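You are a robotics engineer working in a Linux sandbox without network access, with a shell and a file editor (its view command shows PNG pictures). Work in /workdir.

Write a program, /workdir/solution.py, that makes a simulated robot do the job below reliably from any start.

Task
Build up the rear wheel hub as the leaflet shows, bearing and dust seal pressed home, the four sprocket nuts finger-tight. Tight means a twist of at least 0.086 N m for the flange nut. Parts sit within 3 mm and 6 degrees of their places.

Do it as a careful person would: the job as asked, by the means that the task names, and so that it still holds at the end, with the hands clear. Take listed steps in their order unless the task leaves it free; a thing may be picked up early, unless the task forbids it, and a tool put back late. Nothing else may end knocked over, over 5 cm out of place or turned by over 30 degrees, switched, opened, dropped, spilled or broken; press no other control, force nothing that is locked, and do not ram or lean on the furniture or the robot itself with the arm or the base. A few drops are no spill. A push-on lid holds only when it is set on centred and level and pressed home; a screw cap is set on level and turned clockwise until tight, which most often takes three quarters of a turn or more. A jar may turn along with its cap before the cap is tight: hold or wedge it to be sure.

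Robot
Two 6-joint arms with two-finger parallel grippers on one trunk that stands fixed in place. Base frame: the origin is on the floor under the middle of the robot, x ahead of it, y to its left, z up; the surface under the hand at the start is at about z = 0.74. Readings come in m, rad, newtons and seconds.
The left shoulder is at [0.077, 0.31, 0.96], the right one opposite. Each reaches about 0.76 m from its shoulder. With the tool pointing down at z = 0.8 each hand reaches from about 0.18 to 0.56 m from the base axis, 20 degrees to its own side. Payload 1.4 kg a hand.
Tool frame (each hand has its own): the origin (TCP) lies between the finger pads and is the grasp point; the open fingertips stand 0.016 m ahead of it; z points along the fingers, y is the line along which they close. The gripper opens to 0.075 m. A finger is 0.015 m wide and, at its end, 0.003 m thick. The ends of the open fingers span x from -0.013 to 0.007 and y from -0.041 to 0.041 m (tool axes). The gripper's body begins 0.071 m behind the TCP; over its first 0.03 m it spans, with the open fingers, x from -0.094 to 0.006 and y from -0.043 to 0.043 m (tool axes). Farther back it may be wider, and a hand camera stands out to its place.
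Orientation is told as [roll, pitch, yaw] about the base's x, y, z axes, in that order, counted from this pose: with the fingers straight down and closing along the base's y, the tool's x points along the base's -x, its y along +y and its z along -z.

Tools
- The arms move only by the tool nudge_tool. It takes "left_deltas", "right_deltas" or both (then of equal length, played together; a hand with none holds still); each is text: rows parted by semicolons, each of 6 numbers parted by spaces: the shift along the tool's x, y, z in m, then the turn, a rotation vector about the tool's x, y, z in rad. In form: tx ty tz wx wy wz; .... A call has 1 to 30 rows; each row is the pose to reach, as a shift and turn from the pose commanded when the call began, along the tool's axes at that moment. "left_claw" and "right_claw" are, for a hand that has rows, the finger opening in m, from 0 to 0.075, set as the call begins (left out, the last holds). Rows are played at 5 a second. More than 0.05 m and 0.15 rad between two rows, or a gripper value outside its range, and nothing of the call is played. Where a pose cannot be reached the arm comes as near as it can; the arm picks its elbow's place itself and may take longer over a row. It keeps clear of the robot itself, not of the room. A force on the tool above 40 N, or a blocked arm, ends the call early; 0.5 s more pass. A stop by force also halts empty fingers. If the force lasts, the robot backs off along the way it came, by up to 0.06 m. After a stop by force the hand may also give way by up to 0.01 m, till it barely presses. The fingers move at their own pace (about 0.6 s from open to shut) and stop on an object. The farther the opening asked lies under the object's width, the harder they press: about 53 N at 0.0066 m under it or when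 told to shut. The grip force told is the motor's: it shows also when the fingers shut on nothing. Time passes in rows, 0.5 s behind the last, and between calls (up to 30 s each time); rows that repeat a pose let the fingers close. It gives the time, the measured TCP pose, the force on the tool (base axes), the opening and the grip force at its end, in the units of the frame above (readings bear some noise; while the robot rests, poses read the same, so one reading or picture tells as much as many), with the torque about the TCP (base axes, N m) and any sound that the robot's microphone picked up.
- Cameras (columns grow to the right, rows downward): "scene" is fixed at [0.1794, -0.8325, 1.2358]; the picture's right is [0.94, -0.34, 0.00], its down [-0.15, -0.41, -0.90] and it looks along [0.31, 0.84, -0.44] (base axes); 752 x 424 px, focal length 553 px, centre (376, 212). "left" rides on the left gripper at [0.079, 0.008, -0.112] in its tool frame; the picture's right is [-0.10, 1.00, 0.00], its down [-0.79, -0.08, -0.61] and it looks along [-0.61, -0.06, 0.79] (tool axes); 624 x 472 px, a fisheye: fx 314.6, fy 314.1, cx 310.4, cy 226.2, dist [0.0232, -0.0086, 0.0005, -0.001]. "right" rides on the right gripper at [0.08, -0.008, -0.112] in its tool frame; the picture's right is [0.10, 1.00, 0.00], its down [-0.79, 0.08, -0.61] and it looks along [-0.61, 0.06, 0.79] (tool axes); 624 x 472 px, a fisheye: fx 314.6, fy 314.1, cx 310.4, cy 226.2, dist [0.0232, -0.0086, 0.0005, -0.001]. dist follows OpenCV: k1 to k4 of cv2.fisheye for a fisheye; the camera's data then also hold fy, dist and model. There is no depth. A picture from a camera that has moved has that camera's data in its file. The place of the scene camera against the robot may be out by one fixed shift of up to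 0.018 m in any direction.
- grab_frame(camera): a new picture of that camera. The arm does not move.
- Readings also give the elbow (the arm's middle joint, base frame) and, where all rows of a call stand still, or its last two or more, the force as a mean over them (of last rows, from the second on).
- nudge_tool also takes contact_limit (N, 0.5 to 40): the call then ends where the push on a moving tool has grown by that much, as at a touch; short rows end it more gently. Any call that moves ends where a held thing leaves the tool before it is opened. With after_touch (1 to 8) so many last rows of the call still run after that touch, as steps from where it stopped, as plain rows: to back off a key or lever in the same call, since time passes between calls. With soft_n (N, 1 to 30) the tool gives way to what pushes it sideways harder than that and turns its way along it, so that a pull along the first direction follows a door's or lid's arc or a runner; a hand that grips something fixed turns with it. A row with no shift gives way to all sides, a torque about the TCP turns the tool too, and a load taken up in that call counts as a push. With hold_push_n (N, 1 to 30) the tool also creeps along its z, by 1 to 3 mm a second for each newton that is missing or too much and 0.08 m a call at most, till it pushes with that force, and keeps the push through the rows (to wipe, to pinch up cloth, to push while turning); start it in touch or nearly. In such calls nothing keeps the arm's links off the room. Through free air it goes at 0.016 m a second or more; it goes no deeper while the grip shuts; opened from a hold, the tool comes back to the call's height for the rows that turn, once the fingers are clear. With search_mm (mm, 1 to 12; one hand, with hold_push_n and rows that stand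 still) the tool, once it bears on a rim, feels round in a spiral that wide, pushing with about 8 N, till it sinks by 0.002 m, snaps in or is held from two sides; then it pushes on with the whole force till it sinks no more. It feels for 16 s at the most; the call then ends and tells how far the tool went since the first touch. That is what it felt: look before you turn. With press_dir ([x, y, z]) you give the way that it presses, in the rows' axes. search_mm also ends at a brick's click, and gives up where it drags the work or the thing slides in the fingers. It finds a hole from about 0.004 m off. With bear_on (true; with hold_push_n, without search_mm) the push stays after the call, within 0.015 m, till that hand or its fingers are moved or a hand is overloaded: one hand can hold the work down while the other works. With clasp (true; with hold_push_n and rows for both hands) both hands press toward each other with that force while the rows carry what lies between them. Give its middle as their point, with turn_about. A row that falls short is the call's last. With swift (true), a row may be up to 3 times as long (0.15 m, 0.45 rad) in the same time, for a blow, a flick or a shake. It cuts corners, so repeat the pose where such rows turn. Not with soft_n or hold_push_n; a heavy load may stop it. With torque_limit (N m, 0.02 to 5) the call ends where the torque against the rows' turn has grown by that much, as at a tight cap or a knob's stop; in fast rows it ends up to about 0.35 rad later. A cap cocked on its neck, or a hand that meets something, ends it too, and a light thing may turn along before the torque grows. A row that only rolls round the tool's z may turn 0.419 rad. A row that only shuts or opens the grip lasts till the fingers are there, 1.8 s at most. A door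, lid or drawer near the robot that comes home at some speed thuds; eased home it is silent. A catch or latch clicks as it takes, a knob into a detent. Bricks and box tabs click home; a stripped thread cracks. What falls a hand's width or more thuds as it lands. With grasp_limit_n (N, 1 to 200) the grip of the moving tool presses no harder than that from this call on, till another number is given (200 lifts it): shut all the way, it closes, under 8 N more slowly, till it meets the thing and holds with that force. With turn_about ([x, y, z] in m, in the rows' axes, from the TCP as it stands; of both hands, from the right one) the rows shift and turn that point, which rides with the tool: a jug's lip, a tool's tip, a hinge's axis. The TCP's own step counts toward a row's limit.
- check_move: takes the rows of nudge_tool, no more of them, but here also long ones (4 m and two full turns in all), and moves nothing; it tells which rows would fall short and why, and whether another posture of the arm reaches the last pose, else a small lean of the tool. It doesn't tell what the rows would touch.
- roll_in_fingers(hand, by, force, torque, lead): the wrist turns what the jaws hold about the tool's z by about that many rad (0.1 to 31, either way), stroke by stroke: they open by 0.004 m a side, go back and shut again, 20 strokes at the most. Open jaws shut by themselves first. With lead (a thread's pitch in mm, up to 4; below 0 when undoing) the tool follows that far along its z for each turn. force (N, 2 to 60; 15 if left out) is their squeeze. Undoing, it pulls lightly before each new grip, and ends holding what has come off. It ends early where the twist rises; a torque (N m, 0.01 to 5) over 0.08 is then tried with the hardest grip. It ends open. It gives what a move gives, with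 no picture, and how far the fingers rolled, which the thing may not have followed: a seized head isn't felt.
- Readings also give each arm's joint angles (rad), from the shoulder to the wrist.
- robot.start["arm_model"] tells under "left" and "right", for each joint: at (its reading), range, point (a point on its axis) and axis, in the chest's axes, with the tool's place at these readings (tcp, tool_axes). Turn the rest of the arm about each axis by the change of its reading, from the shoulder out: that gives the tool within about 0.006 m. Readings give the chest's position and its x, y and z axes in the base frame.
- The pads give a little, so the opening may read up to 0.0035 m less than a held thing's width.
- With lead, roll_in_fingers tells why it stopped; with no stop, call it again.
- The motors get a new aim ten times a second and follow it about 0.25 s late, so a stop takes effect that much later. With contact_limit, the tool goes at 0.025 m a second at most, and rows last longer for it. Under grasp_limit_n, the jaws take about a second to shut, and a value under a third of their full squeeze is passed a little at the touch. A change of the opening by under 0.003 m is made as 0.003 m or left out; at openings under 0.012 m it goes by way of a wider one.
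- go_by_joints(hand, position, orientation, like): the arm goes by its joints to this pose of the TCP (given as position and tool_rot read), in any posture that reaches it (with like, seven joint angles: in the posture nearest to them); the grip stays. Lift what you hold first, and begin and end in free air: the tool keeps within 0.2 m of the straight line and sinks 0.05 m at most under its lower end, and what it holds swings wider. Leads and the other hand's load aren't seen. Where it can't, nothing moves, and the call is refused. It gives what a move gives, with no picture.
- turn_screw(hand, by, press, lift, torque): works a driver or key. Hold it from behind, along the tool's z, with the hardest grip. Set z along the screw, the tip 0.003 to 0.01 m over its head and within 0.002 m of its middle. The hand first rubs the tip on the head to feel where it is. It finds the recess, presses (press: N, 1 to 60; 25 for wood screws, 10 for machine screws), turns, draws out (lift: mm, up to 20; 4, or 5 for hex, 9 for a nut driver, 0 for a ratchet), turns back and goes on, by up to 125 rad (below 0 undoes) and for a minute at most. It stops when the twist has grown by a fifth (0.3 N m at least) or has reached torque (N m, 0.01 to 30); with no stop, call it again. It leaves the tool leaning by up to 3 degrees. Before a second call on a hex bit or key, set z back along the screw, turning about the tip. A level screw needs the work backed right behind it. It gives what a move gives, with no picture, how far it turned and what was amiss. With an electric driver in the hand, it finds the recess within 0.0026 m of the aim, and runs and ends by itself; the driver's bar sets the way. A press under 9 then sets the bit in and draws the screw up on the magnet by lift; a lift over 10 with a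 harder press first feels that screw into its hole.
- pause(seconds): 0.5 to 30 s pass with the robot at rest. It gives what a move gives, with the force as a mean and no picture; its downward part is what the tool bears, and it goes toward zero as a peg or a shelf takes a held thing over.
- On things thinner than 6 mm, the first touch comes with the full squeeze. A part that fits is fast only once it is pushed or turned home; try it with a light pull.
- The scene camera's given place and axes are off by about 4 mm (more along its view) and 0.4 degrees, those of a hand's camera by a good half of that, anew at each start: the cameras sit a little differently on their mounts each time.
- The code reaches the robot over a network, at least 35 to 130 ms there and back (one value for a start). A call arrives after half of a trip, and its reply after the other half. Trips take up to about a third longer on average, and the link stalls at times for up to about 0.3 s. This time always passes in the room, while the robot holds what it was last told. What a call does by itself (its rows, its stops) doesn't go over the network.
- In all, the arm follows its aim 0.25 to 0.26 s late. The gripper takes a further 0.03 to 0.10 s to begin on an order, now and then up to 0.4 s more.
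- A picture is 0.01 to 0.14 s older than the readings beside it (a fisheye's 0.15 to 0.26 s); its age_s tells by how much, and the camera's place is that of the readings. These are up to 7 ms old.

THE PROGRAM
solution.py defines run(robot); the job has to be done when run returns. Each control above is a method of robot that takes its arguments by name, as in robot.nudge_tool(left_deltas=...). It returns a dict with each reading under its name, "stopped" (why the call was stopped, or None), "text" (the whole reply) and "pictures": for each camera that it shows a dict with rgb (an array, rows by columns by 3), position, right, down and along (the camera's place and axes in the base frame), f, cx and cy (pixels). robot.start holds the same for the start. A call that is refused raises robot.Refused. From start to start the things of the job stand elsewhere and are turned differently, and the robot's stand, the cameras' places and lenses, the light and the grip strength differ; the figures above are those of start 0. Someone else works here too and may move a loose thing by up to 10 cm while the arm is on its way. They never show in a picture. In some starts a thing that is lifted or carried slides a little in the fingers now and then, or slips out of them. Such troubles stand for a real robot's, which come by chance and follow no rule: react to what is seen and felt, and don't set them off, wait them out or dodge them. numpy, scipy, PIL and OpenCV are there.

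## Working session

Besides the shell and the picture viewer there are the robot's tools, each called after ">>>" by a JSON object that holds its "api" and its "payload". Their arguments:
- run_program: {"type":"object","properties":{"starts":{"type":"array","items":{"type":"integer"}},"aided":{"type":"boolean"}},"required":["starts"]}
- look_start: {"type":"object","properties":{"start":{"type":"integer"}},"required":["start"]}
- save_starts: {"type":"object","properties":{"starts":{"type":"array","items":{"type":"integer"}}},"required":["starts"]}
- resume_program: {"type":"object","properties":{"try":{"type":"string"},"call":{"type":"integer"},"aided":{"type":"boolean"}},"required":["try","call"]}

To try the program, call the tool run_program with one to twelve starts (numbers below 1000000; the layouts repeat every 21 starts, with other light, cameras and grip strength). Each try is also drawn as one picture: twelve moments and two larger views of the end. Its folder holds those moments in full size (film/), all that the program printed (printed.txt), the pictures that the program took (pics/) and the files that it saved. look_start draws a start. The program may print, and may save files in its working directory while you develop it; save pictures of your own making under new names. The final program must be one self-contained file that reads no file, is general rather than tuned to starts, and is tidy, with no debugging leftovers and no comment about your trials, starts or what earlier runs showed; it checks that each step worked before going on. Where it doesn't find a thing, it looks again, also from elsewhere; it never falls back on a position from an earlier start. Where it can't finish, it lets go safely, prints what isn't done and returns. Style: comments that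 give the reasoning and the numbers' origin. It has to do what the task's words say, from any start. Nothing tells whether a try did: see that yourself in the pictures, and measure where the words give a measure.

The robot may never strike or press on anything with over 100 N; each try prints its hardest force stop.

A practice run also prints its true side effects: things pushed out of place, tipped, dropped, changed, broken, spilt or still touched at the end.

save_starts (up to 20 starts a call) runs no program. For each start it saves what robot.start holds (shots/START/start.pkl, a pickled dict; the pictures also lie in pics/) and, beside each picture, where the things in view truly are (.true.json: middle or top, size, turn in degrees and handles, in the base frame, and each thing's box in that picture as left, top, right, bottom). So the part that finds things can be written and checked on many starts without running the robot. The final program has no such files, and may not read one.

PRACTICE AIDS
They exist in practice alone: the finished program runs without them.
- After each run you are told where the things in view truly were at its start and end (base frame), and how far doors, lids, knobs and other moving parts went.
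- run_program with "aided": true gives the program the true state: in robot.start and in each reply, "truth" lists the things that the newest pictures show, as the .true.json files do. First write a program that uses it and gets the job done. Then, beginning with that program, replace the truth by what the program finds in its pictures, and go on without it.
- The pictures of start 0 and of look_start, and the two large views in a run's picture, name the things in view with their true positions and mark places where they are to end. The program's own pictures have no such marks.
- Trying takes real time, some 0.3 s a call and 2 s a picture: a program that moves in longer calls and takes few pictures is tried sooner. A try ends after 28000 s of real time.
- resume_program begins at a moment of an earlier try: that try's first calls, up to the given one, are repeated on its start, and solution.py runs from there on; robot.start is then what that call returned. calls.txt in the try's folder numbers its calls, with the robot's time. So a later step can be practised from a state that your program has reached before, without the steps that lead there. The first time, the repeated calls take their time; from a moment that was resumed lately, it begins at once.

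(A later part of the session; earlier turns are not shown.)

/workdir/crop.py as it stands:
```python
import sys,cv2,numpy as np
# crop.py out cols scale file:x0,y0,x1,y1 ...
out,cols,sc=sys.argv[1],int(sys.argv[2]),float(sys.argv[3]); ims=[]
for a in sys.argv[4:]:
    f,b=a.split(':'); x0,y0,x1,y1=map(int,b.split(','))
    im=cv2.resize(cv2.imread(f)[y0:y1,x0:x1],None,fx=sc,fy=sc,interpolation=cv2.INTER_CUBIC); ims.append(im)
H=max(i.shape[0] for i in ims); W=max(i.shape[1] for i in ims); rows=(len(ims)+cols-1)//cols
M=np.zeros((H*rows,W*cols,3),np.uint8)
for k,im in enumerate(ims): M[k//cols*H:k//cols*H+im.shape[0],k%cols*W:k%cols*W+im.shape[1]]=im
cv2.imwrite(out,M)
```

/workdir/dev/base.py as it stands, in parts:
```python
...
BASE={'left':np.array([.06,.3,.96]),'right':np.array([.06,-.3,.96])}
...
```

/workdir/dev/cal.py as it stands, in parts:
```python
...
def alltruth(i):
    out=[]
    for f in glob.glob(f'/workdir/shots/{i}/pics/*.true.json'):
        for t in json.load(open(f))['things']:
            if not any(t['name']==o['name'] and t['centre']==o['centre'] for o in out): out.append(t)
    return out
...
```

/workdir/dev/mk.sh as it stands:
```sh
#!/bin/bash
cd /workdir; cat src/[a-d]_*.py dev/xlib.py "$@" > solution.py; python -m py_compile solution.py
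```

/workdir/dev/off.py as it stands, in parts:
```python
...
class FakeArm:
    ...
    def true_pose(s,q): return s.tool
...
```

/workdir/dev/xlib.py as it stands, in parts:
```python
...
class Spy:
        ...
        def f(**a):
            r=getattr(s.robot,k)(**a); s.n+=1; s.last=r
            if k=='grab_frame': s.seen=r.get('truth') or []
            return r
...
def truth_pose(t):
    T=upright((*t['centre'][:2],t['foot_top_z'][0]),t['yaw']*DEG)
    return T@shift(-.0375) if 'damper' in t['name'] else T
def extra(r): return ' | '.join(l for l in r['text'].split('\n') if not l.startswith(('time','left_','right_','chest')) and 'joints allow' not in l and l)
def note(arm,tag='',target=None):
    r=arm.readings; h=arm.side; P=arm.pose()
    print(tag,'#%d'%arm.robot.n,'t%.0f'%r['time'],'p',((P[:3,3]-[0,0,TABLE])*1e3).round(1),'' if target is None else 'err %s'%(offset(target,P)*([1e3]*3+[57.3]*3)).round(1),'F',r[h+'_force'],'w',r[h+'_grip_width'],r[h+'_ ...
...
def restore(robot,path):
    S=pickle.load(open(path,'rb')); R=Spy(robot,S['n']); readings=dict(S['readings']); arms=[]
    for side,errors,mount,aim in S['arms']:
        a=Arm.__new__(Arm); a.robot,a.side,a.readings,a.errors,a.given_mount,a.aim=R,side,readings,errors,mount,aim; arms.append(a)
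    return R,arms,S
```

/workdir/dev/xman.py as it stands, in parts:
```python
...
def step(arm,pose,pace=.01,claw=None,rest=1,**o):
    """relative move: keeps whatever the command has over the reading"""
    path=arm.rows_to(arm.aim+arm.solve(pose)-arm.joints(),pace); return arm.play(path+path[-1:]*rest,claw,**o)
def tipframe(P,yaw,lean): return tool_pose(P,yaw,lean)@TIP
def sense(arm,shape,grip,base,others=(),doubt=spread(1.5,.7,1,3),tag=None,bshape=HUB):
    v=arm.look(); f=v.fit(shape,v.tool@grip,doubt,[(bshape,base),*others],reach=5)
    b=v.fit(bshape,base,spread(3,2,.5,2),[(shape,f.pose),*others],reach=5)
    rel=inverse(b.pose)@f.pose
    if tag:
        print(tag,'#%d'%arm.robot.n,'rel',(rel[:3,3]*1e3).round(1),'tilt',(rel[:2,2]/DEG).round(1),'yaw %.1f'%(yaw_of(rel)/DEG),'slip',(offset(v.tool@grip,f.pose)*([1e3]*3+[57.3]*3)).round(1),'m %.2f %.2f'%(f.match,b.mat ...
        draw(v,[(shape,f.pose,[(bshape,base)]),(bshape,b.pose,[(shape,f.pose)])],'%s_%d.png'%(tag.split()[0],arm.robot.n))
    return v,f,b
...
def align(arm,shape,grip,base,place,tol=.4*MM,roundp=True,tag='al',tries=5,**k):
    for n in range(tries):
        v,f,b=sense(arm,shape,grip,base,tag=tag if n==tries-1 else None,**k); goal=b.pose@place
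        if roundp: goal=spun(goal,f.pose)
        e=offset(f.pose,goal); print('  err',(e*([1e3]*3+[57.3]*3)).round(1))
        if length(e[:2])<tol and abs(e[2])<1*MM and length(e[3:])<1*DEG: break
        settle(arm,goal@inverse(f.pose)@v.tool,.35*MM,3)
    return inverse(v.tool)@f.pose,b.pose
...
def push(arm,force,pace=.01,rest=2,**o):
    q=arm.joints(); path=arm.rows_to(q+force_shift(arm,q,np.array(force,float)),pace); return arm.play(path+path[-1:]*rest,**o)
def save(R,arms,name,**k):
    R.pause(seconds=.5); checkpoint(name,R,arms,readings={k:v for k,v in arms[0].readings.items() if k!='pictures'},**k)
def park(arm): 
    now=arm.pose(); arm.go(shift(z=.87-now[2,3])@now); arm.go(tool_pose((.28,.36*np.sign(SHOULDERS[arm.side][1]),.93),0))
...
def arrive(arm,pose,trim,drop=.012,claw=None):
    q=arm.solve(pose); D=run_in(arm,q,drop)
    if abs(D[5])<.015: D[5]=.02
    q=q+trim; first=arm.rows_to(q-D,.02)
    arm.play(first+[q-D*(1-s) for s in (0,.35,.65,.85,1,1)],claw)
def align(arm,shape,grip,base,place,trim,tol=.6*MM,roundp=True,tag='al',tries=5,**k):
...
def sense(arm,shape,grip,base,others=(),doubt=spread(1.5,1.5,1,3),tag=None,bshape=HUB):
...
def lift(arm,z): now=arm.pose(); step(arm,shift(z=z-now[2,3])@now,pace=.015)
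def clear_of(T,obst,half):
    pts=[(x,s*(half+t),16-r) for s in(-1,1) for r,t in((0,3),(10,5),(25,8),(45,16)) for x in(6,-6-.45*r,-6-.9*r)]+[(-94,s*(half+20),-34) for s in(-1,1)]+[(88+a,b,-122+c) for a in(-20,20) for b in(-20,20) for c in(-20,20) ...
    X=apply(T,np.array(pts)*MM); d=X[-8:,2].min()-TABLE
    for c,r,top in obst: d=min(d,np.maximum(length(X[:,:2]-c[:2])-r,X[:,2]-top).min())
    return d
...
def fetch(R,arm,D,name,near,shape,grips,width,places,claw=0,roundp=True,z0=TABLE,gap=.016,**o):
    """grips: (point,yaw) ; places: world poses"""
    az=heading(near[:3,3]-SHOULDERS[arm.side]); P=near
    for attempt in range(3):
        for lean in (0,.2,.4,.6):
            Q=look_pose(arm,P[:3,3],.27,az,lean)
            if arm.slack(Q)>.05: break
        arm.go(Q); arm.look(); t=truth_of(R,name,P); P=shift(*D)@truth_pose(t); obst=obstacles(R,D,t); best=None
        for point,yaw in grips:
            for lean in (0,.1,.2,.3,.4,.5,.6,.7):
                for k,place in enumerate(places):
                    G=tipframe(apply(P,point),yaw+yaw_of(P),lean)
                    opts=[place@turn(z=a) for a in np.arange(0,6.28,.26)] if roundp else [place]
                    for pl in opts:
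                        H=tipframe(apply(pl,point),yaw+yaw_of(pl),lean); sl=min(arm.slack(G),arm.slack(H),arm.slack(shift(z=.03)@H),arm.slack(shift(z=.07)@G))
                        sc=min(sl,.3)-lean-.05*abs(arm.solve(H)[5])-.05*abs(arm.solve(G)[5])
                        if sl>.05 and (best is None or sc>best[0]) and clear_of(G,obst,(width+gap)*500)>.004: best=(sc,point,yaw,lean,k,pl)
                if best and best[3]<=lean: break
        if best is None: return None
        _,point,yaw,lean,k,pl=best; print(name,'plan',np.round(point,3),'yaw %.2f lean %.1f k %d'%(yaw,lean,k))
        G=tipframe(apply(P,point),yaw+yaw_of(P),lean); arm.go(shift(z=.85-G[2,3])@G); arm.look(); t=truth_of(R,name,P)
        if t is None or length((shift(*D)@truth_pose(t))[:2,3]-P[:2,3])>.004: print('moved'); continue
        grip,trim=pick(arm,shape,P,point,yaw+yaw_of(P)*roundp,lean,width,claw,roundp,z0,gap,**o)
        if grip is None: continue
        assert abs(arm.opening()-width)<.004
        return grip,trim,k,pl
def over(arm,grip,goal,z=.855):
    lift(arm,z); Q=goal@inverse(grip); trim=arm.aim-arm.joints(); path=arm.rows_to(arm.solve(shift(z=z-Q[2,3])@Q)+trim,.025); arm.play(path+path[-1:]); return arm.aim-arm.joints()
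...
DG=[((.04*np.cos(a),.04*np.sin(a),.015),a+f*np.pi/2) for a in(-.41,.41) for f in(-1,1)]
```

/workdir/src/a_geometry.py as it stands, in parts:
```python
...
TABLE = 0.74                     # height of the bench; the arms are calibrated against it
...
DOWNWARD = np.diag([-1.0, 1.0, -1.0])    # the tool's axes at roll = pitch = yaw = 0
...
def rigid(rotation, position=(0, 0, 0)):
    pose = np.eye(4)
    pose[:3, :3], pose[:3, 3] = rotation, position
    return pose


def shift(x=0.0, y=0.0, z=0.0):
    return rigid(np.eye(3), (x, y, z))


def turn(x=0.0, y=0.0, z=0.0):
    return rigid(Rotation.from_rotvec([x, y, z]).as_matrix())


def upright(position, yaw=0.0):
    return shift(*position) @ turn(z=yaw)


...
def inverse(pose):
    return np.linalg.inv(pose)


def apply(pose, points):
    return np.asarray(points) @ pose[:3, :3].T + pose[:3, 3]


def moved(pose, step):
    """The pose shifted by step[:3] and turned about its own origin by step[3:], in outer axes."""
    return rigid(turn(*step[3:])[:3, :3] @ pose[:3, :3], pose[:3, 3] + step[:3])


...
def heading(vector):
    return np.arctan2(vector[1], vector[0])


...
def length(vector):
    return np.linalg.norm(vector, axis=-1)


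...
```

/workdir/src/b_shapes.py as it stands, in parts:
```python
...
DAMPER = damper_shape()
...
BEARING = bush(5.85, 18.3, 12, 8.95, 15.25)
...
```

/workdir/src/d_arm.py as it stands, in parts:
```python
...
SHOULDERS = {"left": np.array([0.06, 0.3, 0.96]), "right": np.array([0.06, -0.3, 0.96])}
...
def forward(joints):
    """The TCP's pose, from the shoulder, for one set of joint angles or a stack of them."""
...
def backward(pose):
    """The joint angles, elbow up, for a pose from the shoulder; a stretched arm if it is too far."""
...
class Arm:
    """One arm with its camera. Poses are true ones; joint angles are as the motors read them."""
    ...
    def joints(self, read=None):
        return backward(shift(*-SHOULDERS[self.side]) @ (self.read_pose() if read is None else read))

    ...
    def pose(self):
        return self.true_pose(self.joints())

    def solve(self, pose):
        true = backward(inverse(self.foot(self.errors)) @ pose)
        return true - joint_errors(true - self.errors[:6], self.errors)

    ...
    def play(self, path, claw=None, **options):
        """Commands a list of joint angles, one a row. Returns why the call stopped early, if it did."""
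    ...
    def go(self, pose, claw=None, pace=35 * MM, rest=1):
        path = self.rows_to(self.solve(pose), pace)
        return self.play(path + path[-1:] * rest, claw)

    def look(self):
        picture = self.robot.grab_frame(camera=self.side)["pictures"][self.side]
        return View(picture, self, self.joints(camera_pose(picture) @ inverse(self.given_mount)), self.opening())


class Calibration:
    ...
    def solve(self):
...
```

View /workdir/v/layouts.png

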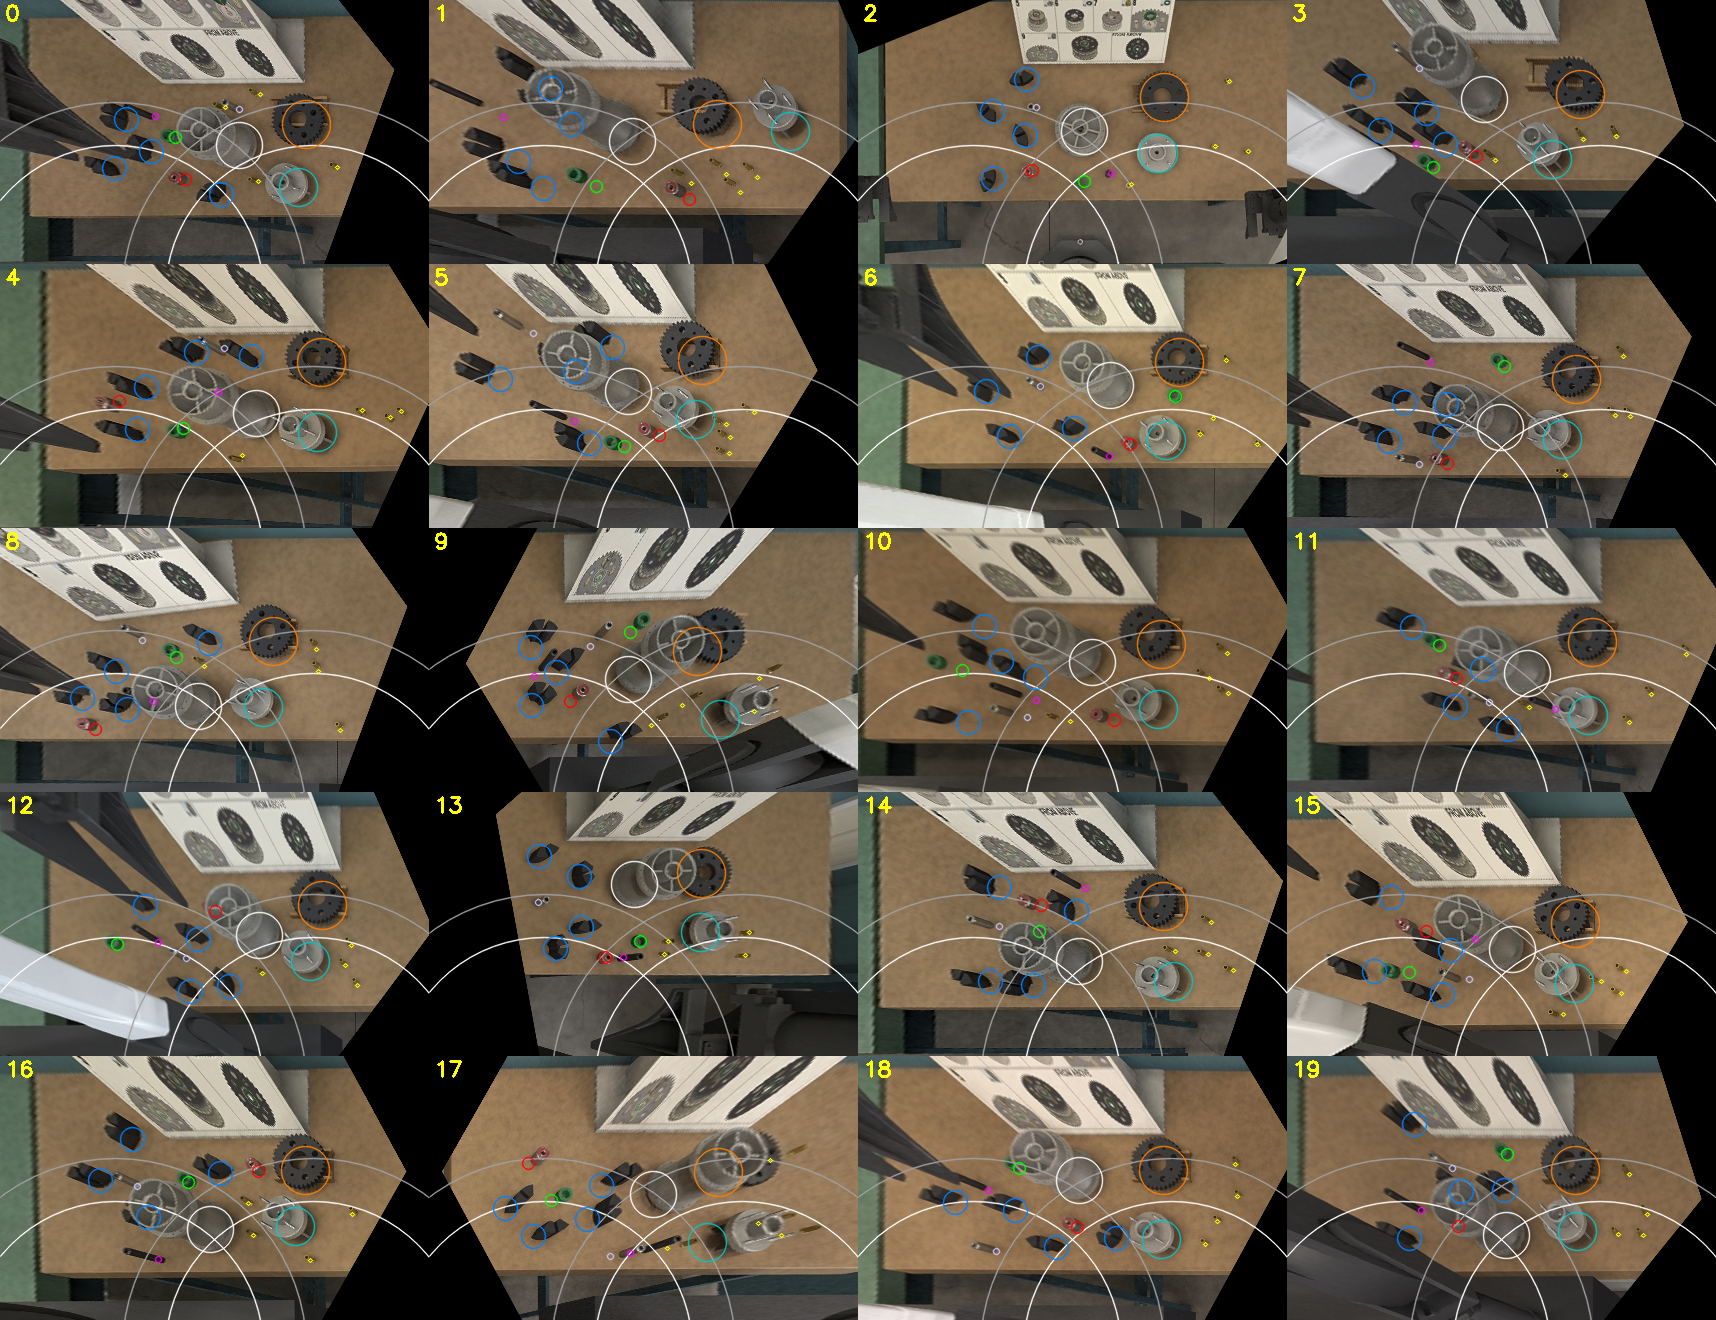

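View /workdir/v/leaf0.png

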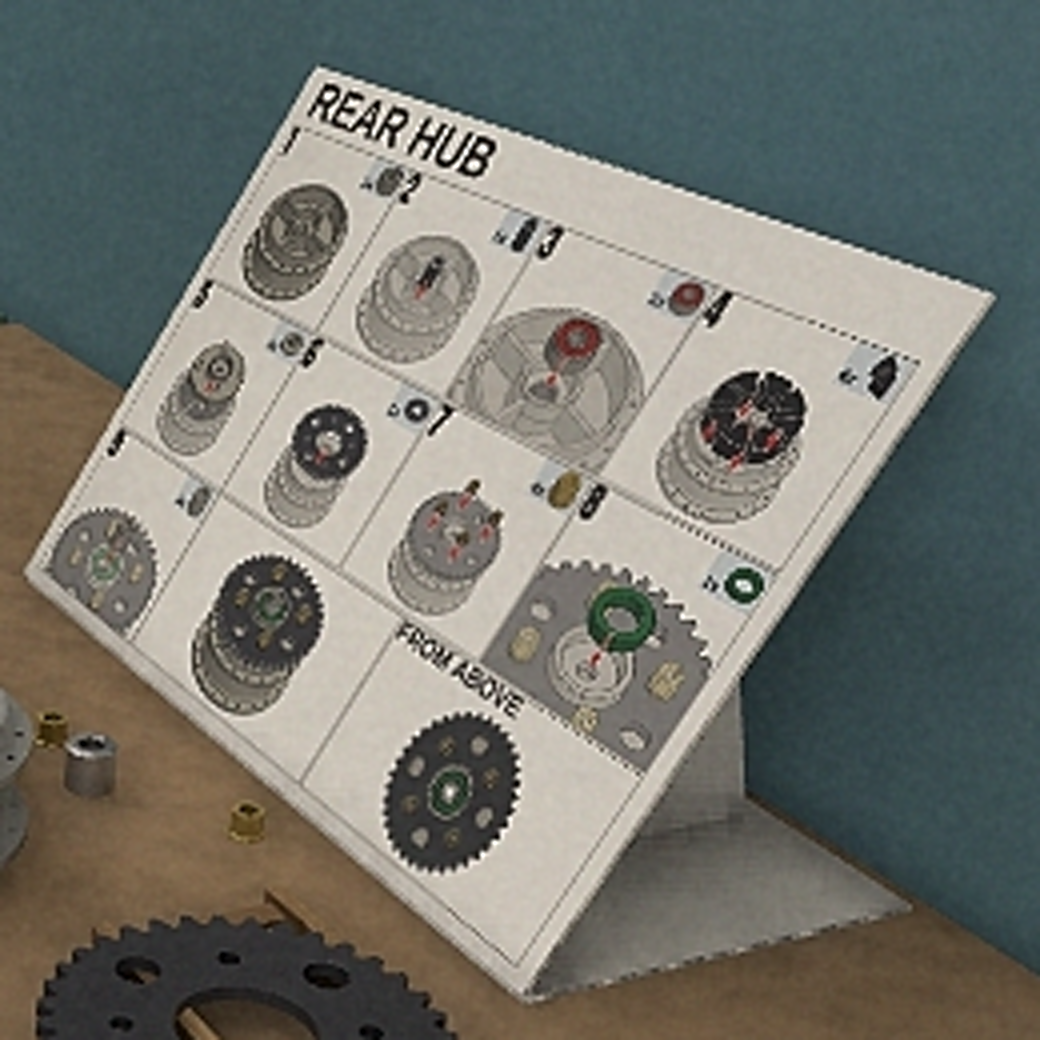

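```bash
cd /workdir; tail -5 runs/016_start19/calls.txt | cut -c1-300; tail -12 runs/016_start19/printed.txt | cut -c1-250; python - <<'E'
import pickle,numpy as np
S=pickle.load(open('runs/014_start19/pressed.pkl','rb'))
print(S.keys(),S['D'],S['hub'][:3,3])
for a in S['arms']: print(a[0],np.degrees(a[1][:9]).round(1),(a[1][9:12]*1e3).round(1))
s=pickle.load(open('shots/19/start.pkl','rb')); print(s.keys()); print(s['arm_model']['left'])
E
```

```text
371 422.3 s nudge_tool
372 423.7 s nudge_tool
373 423.9 s grab_frame
374 427.5 s nudge_tool
375 427.6 s grab_frame
down #367 rel [ 0.  -0.5 55. ] tilt [0.3 1.2] yaw -45.9 slip [ 0.5  0.3  0.  -0.7  0.5 -1.3] dz 0.3 m 0.69 0.65 F [0.6, -1.8, 0.2] w 0.0285
down #369 rel [ 0.6 -1.5 52.7] tilt [-0.2  1.4] yaw -45.8 slip [ 0.9 -0.   0.  -0.9  0.1 -1.1] dz -1.0 m 0.72 0.63 F [0.5, -1.8, 1.7] w 0.0285
[([0.407, -0.015, 0.771], 0.0, 0), ([0.407, -0.015, 0.772], -176.0, 0), ([0.381, 0.012, 0.789], 135.0, 0), ([0.434, -0.042, 0.789], -46.0, 0), ([0.434, 0.012, 0.804], 46.0, 9), ([0.407, -0.015, 0.796], 31.0, 0)]
Traceback (most recent call last):
  File "solution.py", line 774, in run
    grip,trim,k,pl=fetch(R,arm,D,'damper',P,DAMPER,DG,.031,[hub@p@shift(z=.05) for p in places],roundp=False); place=places[k]; free.pop(k)
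    ^^^^^^^^^^^^^^
TypeError: cannot unpack non-iterable NoneType object
dict_keys(['n', 'arms', 'readings', 'hub', 'truth', 'D']) [-0.01019261 -0.00851479  0.        ] [ 0.39725716 -0.02409568  0.74130482]
left [-0.7  1.1  0.1 -0.5  1.1 -0.9 -0.   0.   0.3] [-6.6  0.3  1.1]
right [-0.4  0.4  1.2  4.4  1.9  0.4  0.2  0.1  0.3] [ 6.6 -0.3 -1.4]
dict_keys(['stopped', 'text', 'time', 'left_position', 'left_tool_rot', 'left_force', 'left_wrist_torque', 'left_grip_width', 'left_grip_force', 'left_joint angles', 'left_elbow', 'right_position', 'right_tool_rot', 'right_force', 'right_wrist_torque', 'right_grip_width', 'right_grip_force', 'right_joint angles', 'right_elbow', 'chest position', 'chest axes', 'pictures', 'arm_model'])
{'at': [-0.4845, 0.08674, 0.0, 1.74254, 1.30324, 1.59052, -0.48293], 'range': [[-2.58309, 3.01942], [-1.53589, 2.05949], [0.0, 0.0], [0.03491, 3.05433], [-1.53589, 1.53589], [0.03491, 3.10669], [-2.05949, 2.05949]], 'point': [[0.06, 0.3, -0.0409], [0.0777, 0.3093, 0.0], [0.0777, 0.3093, 0.0], [0.098, 0.3199, 0.263], [0.3211, 0.4374, 0.2584], [0.3567, 0.4561, 0.1848], [0.3217, 0.4385, 0.1491]], 'axis': [[0.0, 0.0, -1.0], [-0.4657, 0.8849, 0.0], [0.0, 0.0, 0.0], [-0.4657, 0.8849, 0.0], [-0.4657, 0.8849, 0.0], [0.8849, 0.4657, 0.0091], [0.0011, -0.0216, 0.9998]], 'slides': [False, False, False, False, False, False, False], 'tcp': [0.2775, 0.4413, 0.0182], 'tool_axes': [[-1.0, -0.0016, 0.0011], [-0.0016, 0.9998, 0.0216], [-0.0011, 0.0216, -0.9998]]}
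```

```bash
cd /workdir/dev; cat > far.py <<'E'
from cal import *
for i in range(20):
    L=[]
    T=alltruth(i)
    for t in T:
        r=min(np.linalg.norm(np.array(t['centre'][:2])-np.array(BASE[h])[:2]) for h in BASE)
        if r>.6: L.append('%s %.3f(%.2f,%.2f)'%(t['name'].split()[-1][:4],r,*t['centre'][:2]))
    print(i,len(T),' '.join(L))
E
python far.py; cd ..; python crop.py v/m.png 3 4 start0/pics/000_scene.png:215,0,445,200 shots/2/pics/000_scene.png:0,224,230,424 shots/13/pics/000_scene.png:0,0,230,200
```

```text
0 15 coll 0.602(0.62,-0.08) nut 0.624(0.62,-0.03) nut 0.624(0.66,-0.14)
1 14 damp 0.621(0.68,0.28)
2 15 damp 0.670(0.71,0.14) nut 0.667(0.70,-0.48)
3 14 hub 0.638(0.65,0.05) damp 0.639(0.69,0.42) spro 0.606(0.66,-0.24) coll 0.685(0.74,0.25)
4 15 damp 0.668(0.68,0.05) damp 0.639(0.67,-0.11) coll 0.688(0.69,-0.03)
5 15 damp 0.668(0.70,0.10) spro 0.610(0.66,-0.18) coll 0.679(0.74,0.33)
6 15 damp 0.639(0.67,0.10) nut 0.620(0.66,-0.47)
7 15 seal 0.647(0.64,-0.01) nut 0.613(0.67,-0.37)
8 15 damp 0.610(0.60,0.01)
9 15 seal 0.629(0.63,0.04)
10 15 
11 15 
12 15 bear 0.605(0.59,-0.00)
13 15 hub 0.670(0.67,0.03) damp 0.642(0.69,0.19) damp 0.696(0.76,0.32) spro 0.655(0.70,-0.17)
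14 15 tube 0.652(0.66,-0.04) damp 0.602(0.59,-0.01) damp 0.606(0.66,0.22)
15 15 
16 15 damp 0.640(0.70,0.25) damp 0.603(0.59,-0.02)
17 15 
18 15 
19 15 damp 0.683(0.74,0.26) seal 0.656(0.65,-0.02)
```

View /workdir/v/m.png

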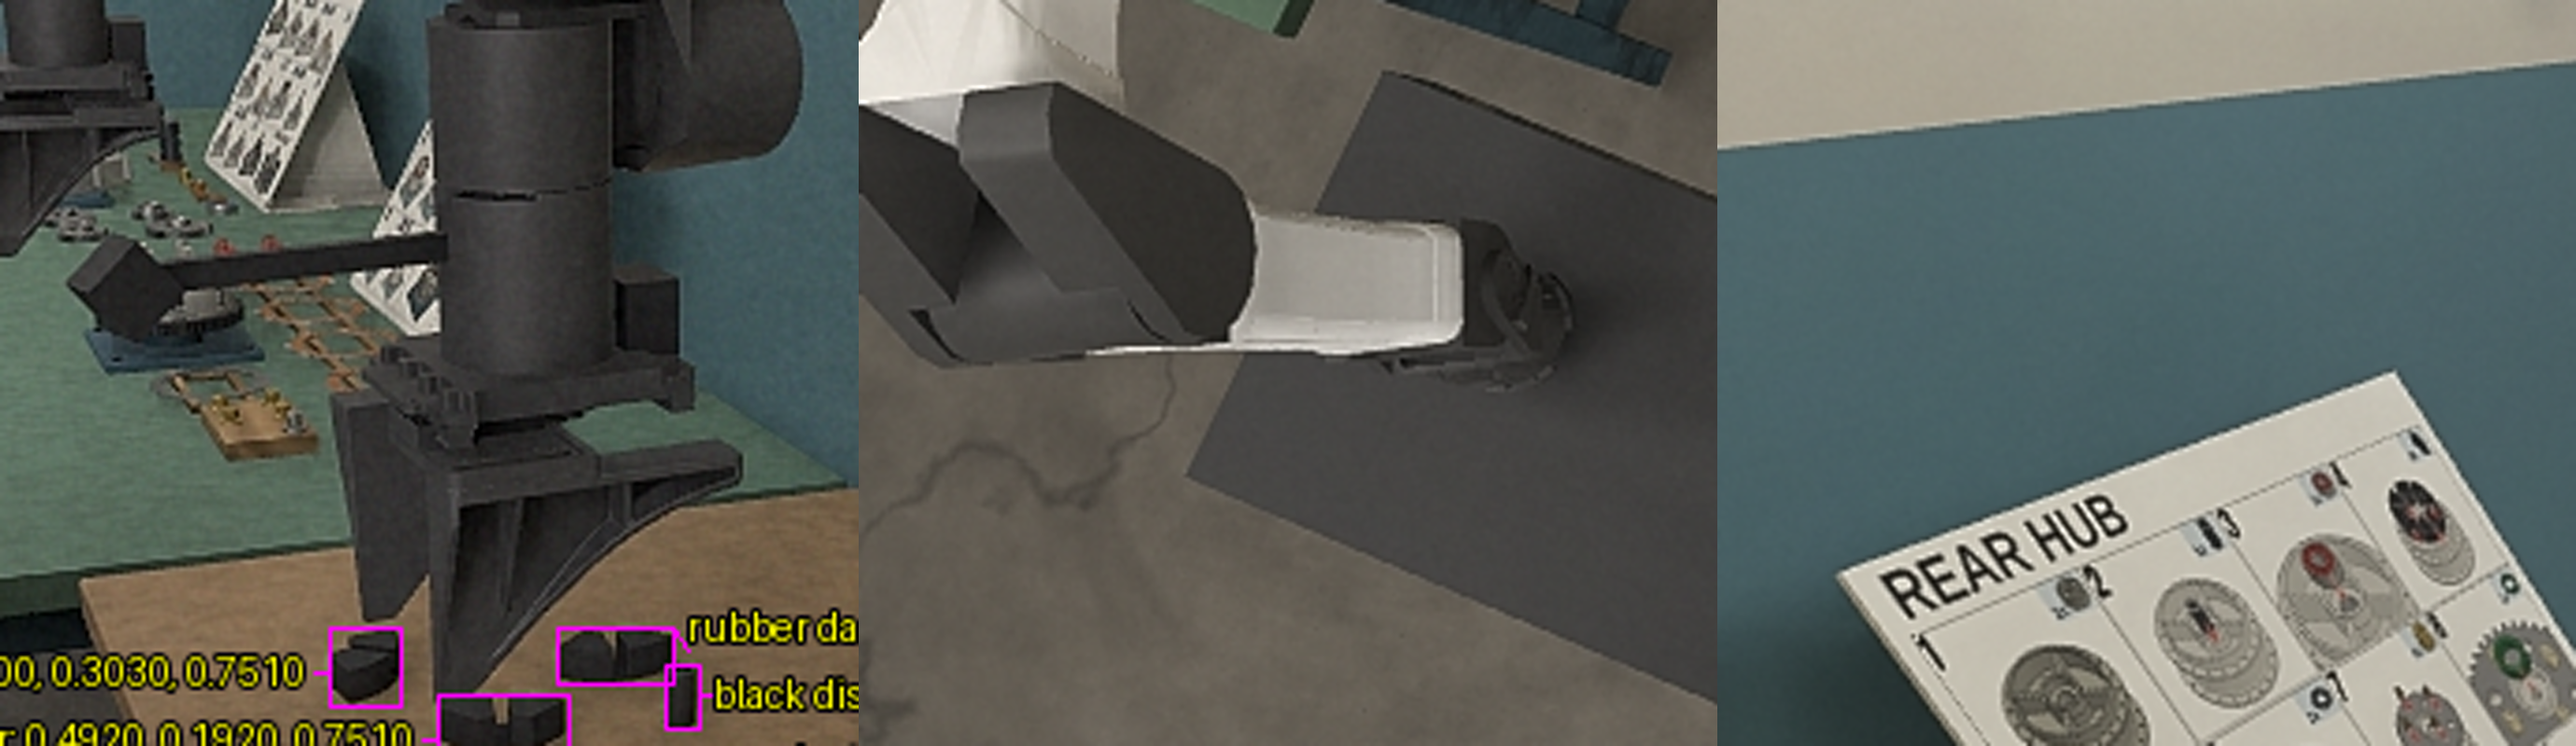

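```bash
cd /workdir; sed -i 's/for a in(-20,20) for b in(-20,20) for c in(-20,20)/for a in(-11,11) for b in(-13,13) for c in(-11,11)/; s/for lean in (0,.1,.2,.3,.4,.5,.6,.7):/for lean in (0,.1,.2,.3,.4,.5,.6,.7,.8,.88,.95):/; s/for lean in (0,.2,.4,.6):/for lean in (0,.2,.4,.6,.8):/; s/if sl>.05 and (best/if sl>.02 and (best/' dev/xman.py
cat >> dev/xman.py <<'E'
def anchor(arm,pose=None):
    q=arm.joints() if pose is None else arm.solve(pose); T=shift(*SHOULDERS[arm.side])@forward(q)
    r=arm.robot.go_by_joints(hand=arm.side,position=[float(x) for x in T[:3,3]],orientation=[float(x) for x in Rotation.from_matrix(T[:3,:3]@DOWNWARD).as_euler('xyz')]); arm.readings.update(r); arm.aim=q
    print('anchor',((arm.joints()-q)*1e3).round(0),extra(r))
def inhub(R,hub): print([(t['name'].split()[-1][:4],t['centre'],t['foot_top_z'][0],t['yaw'],t['tilt']) for t in R.seen if length(np.array(t['centre'][:2])-hub[:2,3])<.07])
def press(arm,point,forces,claw,yaw=None,lean=0):
    G=tipframe(point+[0,0,.004],heading(point-SHOULDERS[arm.side]) if yaw is None else yaw,lean); arm.go(shift(z=.025)@G,claw); arrive(arm,G,np.zeros(6)); step(arm,shift(z=-.006)@arm.pose(),pace=.003); note(arm,'touch',G)
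    for F in forces:
        s=push(arm,(0,0,-F),pace=.02); note(arm,'F%d'%F,G)
        if s: break
    push(arm,(0,0,0),pace=.02); lift(arm,.87)
DG2=[((.04*np.cos(a),.04*np.sin(a),.013),a+f*np.pi/2+d) for a in(-.55,-.41,-.27,.27,.41,.55) for f in(-1,1) for d in(-.2,0,.2)]
E
cat > dev/x7.py <<'E'
def run(robot):
    R,arms,S=restore(robot,'/workdir/runs/014_start19/pressed.pkl'); arm=arms[0]; hub,D=S['hub'],S['D']; R.n=375
    arm.readings.update(R.pause(seconds=.5)); anchor(arm)
    T=lambda n:[shift(*D)@truth_pose(t) for t in S['truth'] if n in t['name']]
    place=turn(z=np.pi/4); press(arm,apply(hub@place,(.04,0,.075)),(2,5,10),.012,yaw=np.pi/4,lean=.1); arm.look(); inhub(R,hub)
    P=max(T('damper'),key=lambda P:P[0,3]); spot=upright((.38,.27,TABLE))
    grip,trim,k,pl=fetch(R,arm,D,'damper',P,DAMPER,DG2,.030,[spot@turn(z=a) for a in np.arange(0,6.2,.5)],roundp=False); note(arm)
    trim=over(arm,grip,pl,.83); step(arm,shift(z=.004)@pl@inverse(grip)); step(arm,shift(z=-.003)@pl@inverse(grip)); arm.play([arm.aim]*4,.045); lift(arm,.85); P=pl
    oth=[(DAMPER,hub@turn(z=np.pi/4+k*np.pi/2)@shift(z=.038)) for k in (0,1,3)]+[(BEARING,hub@shift(z=.05))]; place=turn(z=np.pi/4+np.pi)
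    grip,trim,k,pl=fetch(R,arm,D,'damper',P,DAMPER,[((x,y,.017),a) for (x,y,z),a in DG],.030,[hub@place@shift(z=.05)],roundp=False)
    trim=over(arm,grip,hub@place)
    grip,hub,trim=align(arm,DAMPER,grip,hub,place@shift(z=.066),trim,roundp=False,others=oth)
    step(arm,shift(z=-.02)@arm.pose(),pace=.003); sense(arm,DAMPER,grip,hub,oth,tag='down'); push(arm,(0,0,-3)); sense(arm,DAMPER,grip,hub,oth,tag='down'); push(arm,(0,0,0))
    arm.play([arm.aim]*4,.038); lift(arm,.86); arm.look(); inhub(R,hub)
    park(arm); save(R,arms,'dampers',hub=hub,truth=S['truth'],D=D)
E
dev/mk.sh dev/xman.py dev/x7.py
```

```text
(no output)
```

>>> {"api": "resume_program", "payload": {"try": "016_start19", "call": 375, "aided": true}}

```text
start 19: the program crashed; ended at 519 s after 53 calls; force stops 5, the hardest at 49 N; side effects: none; picture: runs/017_start19/film.png
truly, at the start (base frame, m): rear wheel hub middle [0.407, -0.015, 0.771], turned 0.0 degrees; black distance tube middle [0.483, 0.241, 0.757], turned -138.0 degrees; rubber damper middle [0.397, 0.28, 0.751], turned -27.0 degrees; rubber damper middle [0.742, 0.263, 0.751], turned 23.0 degrees; rubber damper middle [0.539, 0.121, 0.751], turned 96.0 degrees; rubber damper middle [0.543, -0.009, 0.751], turned 16.0 degrees; sprocket carrier middle [0.417, -0.23, 0.761], turned -71.0 degrees; chain sprocket middle [0.603, -0.225, 0.752], turned -70.0 degrees; silver axle collar middle [0.608, 0.148, 0.751], turned 170.0 degrees; wheel bearing middle [0.433, 0.13, 0.746], turned 49.0 degrees; green dust seal middle [0.652, -0.017, 0.744], turned -64.0 degrees; flange nut middle [0.408, -0.356, 0.746], turned 152.0 degrees; flange nut middle [0.471, -0.443, 0.746], turned 110.0 degrees; flange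 nut middle [0.591, -0.387, 0.746], turned 75.0 degrees; flange nut middle [0.405, -0.43, 0.746], turned 59.0 degrees
truly, at the end (base frame, m): rear wheel hub middle [0.407, -0.015, 0.771], turned 0.0 degrees; rubber damper middle [0.381, 0.012, 0.789], turned 135.0 degrees; rubber damper middle [0.742, 0.263, 0.751], turned 23.0 degrees; rubber damper middle [0.434, -0.042, 0.789], turned -46.0 degrees; rubber damper middle [0.433, 0.012, 0.789], turned 45.0 degrees; sprocket carrier middle [0.417, -0.23, 0.761], turned -71.0 degrees; chain sprocket middle [0.603, -0.225, 0.752], turned -70.0 degrees; silver axle collar middle [0.608, 0.148, 0.751], turned 170.0 degrees; wheel bearing middle [0.407, -0.015, 0.796], turned 31.0 degrees; green dust seal middle [0.652, -0.017, 0.744], turned -64.0 degrees; flange nut middle [0.408, -0.356, 0.746], turned 152.0 degrees; flange nut middle [0.471, -0.443, 0.746], turned 110.0 degrees; flange nut middle [0.591, -0.387, 0.746], turned 75.0 degrees; flange nut middle [0.405, -0.43, 0.746], turned 59.0 degrees
anchor [-4.  3. -5.  6.  1.  0.] 
touch #380 t436 p [424.7   2.   93.6] err [ 0.1 -1.  -2.6  0.2 -0.3  0. ] F [3.2, -3.7, 1.8] w 0.0115 0.1 
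F2 #381 t437 p [421.9   4.1  87. ] err [-2.7  1.1 -9.2  0.9  0.5 -0.1] F [-0.6, 0.1, -0.2] w 0.0115 0.1 
F5 #382 t438 p [419.5   7.6  77.9] err [ -5.1   4.6 -18.2   2.    1.3  -0.1] F [0.8, -0.6, 2.0] w 0.0115 0.1 
F10 #383 t440 p [419.6   8.   75.9] err [ -5.    5.1 -20.3   2.4   1.3  -0. ] F [0.8, -0.8, 6.8] w 0.0115 0.1 
[('hub', [0.407, -0.015, 0.771], 0.74, 0.0, 0), ('tube', [0.407, -0.015, 0.772], 0.755, -176.0, 0), ('damp', [0.381, 0.012, 0.789], 0.778, 135.0, 0), ('damp', [0.434, -0.042, 0.789], 0.778, -46.0, 0), ('damp', [0.433, 0.012, 0.789], 0.778, 45.0, 0), ('bear', [0.407, -0.015, 0.796], 0.79, 31.0, 0)]
damper plan [0.034 0.021 0.013] yaw -0.82 lean 0.8 k 2
  see [708.4 235.3 744.3] m 0.73 err [ 19.8 -12.6 -21.8  -0.4   0.3  -2.2]
  see [718.9 226.3 742.6] m 0.63 err [ 36.2 -22.1   1.2  -0.3   0.8  -3.7]
  see [726.2 216.1 742. ] m 0.28 err [222.1 -26.9   3.9  -0.3   0.4  -5.7]
damper plan [0.034 0.021 0.013] yaw -0.82 lean 0.8 k 2
  see [701.4 239.5 746.4] m 0.44 err [ 15.4 -11.9 -21.5  -0.2   0.2  -0. ]
damper plan [0.034 0.021 0.013] yaw -0.82 lean 0.8 k 2
  see [701.6 238.3 748.9] m 0.50 err [ 18.4 -18.4 -21.4  -0.3   0.1   4.9]
  see [720.5 228.  740.8] m 0.97 err [447.5  -3.7   4.7   0.7  -1.1   5.4]
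  see [731.4 227.1 740.5] m 0.96 err [451.1  -4.    5.6   0.8  -1.3   5.8]
  see [738.7 226.9 740. ] m 0.95 err [445.5  -3.4   5.7   0.9  -1.4   6.4]
  held w 0.0 28.6 moved [ 3.1 -1.4  0.   0.   0.1 -1.8] dz 0.3 m 0.72
Traceback (most recent call last):
  File "solution.py", line 783, in run
    grip,trim,k,pl=fetch(R,arm,D,'damper',P,DAMPER,DG2,.030,[spot@turn(z=a) for a in np.arange(0,6.2,.5)],roundp=False); note(arm)
                   ~~~~~^^^^^^^^^^^^^^^^^^^^^^^^^^^^^^^^^^^^^^^^^^^^^^^^^^^^^^^^^^^^^^^^^^^^^^^^^^^^^^^^^^^^^^^^^^^^^^^
  File "solution.py", line 759, in fetch
    assert abs(arm.opening()-width)<.004
           ^^^^^^^^^^^^^^^^^^^^^^^^^^^^^
AssertionError
```

```bash
cd /workdir; tail -45 runs/017_start19/calls.txt | cut -c1-120 | paste -sd' ' | cut -c1-1500; ls runs/017_start19 runs/017_start19/film; ls runs/017_start19/pics | tail -30 | paste -sd' '
```

```text
384 441.2 s nudge_tool 385 442.8 s nudge_tool 386 442.9 s grab_frame 387 445.8 s nudge_tool 388 445.9 s grab_frame 389 450.2 s nudge_tool 390 450.3 s grab_frame 391 451.5 s nudge_tool 392 453.9 s nudge_tool 393 454.0 s grab_frame 394 460.8 s nudge_tool 395 461.6 s nudge_tool 396 462.4 s nudge_tool 397 468.3 s nudge_tool 398 468.4 s grab_frame 399 475.2 s nudge_tool 400 476.0 s nudge_tool 401 476.8 s nudge_tool 402 480.9 s nudge_tool 403 481.0 s grab_frame 404 482.7 s nudge_tool 405 482.8 s grab_frame 406 487.1 s nudge_tool 407 487.2 s grab_frame 408 488.2 s nudge_tool 409 490.7 s nudge_tool 410 490.8 s grab_frame 411 492.7 s nudge_tool 412 492.8 s grab_frame 413 497.2 s nudge_tool 414 497.4 s grab_frame 415 498.4 s nudge_tool 416 500.9 s nudge_tool 417 501.0 s grab_frame 418 507.7 s nudge_tool 419 510.8 s nudge_tool 420 511.6 s nudge_tool 421 513.6 s nudge_tool 422 513.7 s grab_frame 423 515.0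 s nudge_tool 424 515.1 s grab_frame 425 516.4 s nudge_tool 426 516.5 s grab_frame 427 518.9 s nudge_tool 428 519.0 s grab_frame
runs/017_start19:
calls.txt
film
film.png
held_428.png
pics
printed.txt
solution.py

runs/017_start19/film:
00_292s.png
01_310s.png
02_327s.png
03_344s.png
04_363s.png
05_383s.png
06_404s.png
07_428s.png
08_450s.png
09_475s.png
10_501s.png
11_519s.png
436_left.json 436_left.png 439_left.json 439_left.png 442_left.json 442_left.png 447_left.json 447_left.png 453_left.json 453_left.png 455_left.json 455_left.png 457_left.json 457_left.png 460_left.json 460_left.png 462_left.json 462_left.png 464_left.json 464_left.png 468_left.json 468_left.png 473_left.json 473_left.png 475_left.json 475_left.png 477_left.json 477_left.png 479_left.json 479_left.png
```

View /workdir/runs/017_start19/film.png

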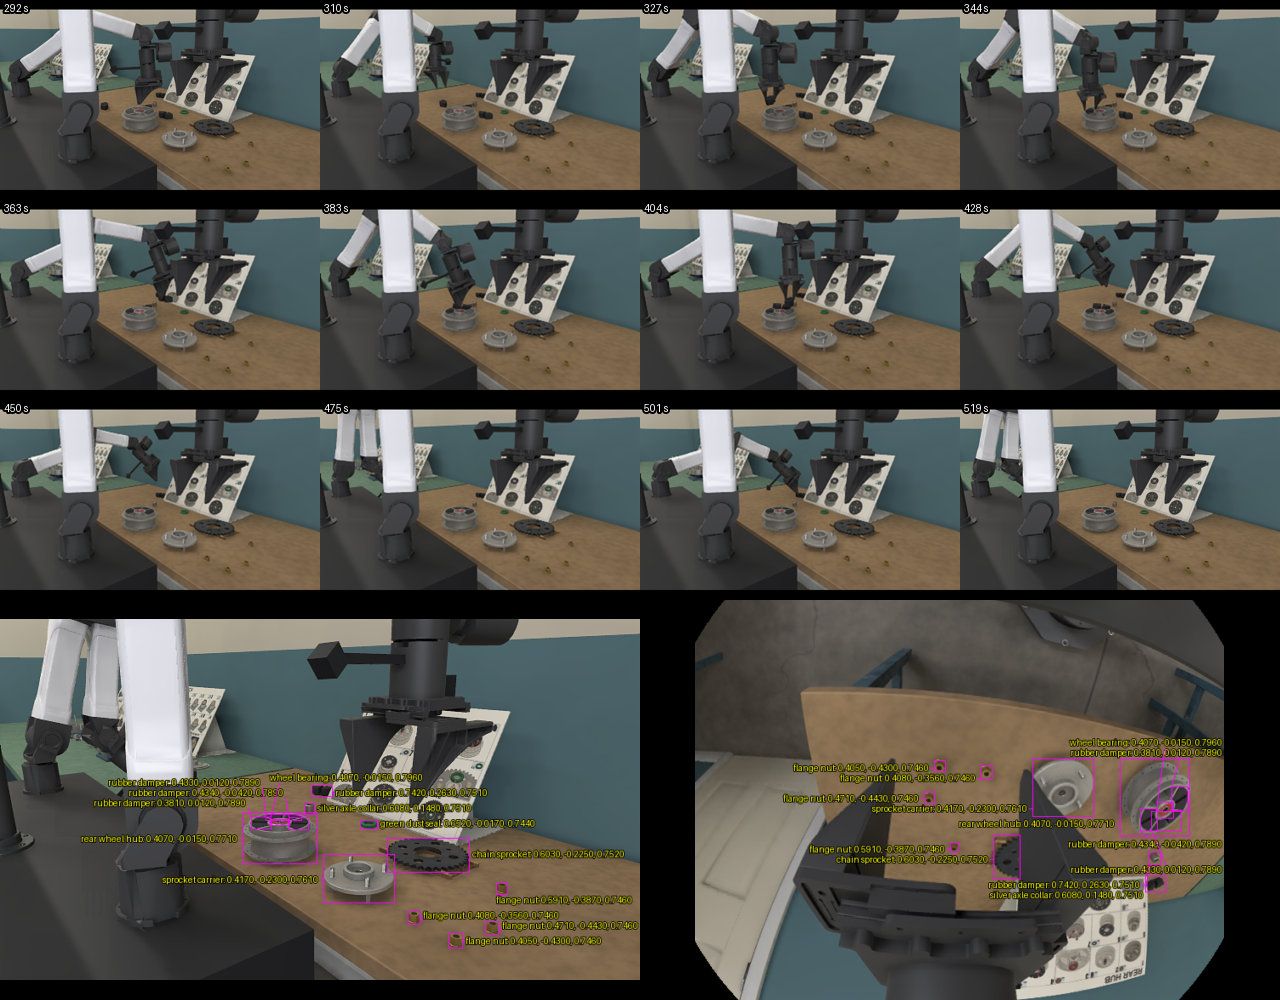

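```bash
cd /workdir
cat >> dev/xman.py <<'E'
def run_in(arm,q,drop=.012):
    T=forward(q); out=turn(z=q[0])[:3,:3]; back=drop*abs(T[:2,2]@out[:2,0])
    return q-backward(moved(T,np.r_[out@[-back,0,drop],out@[.035,0,0]]))
_on_ray=on_ray
def on_ray(v,P,z):
    d=P[:3,3]-v.eye; s=abs(d[2])/length(d); k=(2.5*s)**2/((2.5*s)**2+1.0**2)
    return upright((*_on_ray(v,P,P[2,3]+k*(z-P[2,3]))[:2,3],z))@rigid(P[:3,:3])
_play=Arm.play
def guarded(self,path,*a,**k):
    z=self.true_pose(np.array(path))[:,2,3]; assert z.min()>TABLE-.12 and np.array(path)[:,2].min()>.3 and np.array(path)[:,2].max()<2.6,'bad path'
    s=_play(self,path,*a,**k)
    if s: print('STOP',self.robot.n,s)
    return s
Arm.play=guarded
E
sed -i 's/R.n=375/R.n=386/; /press(arm,apply/d' dev/x7.py; dev/mk.sh dev/xman.py dev/x7.py
```

```text
(no output)
```

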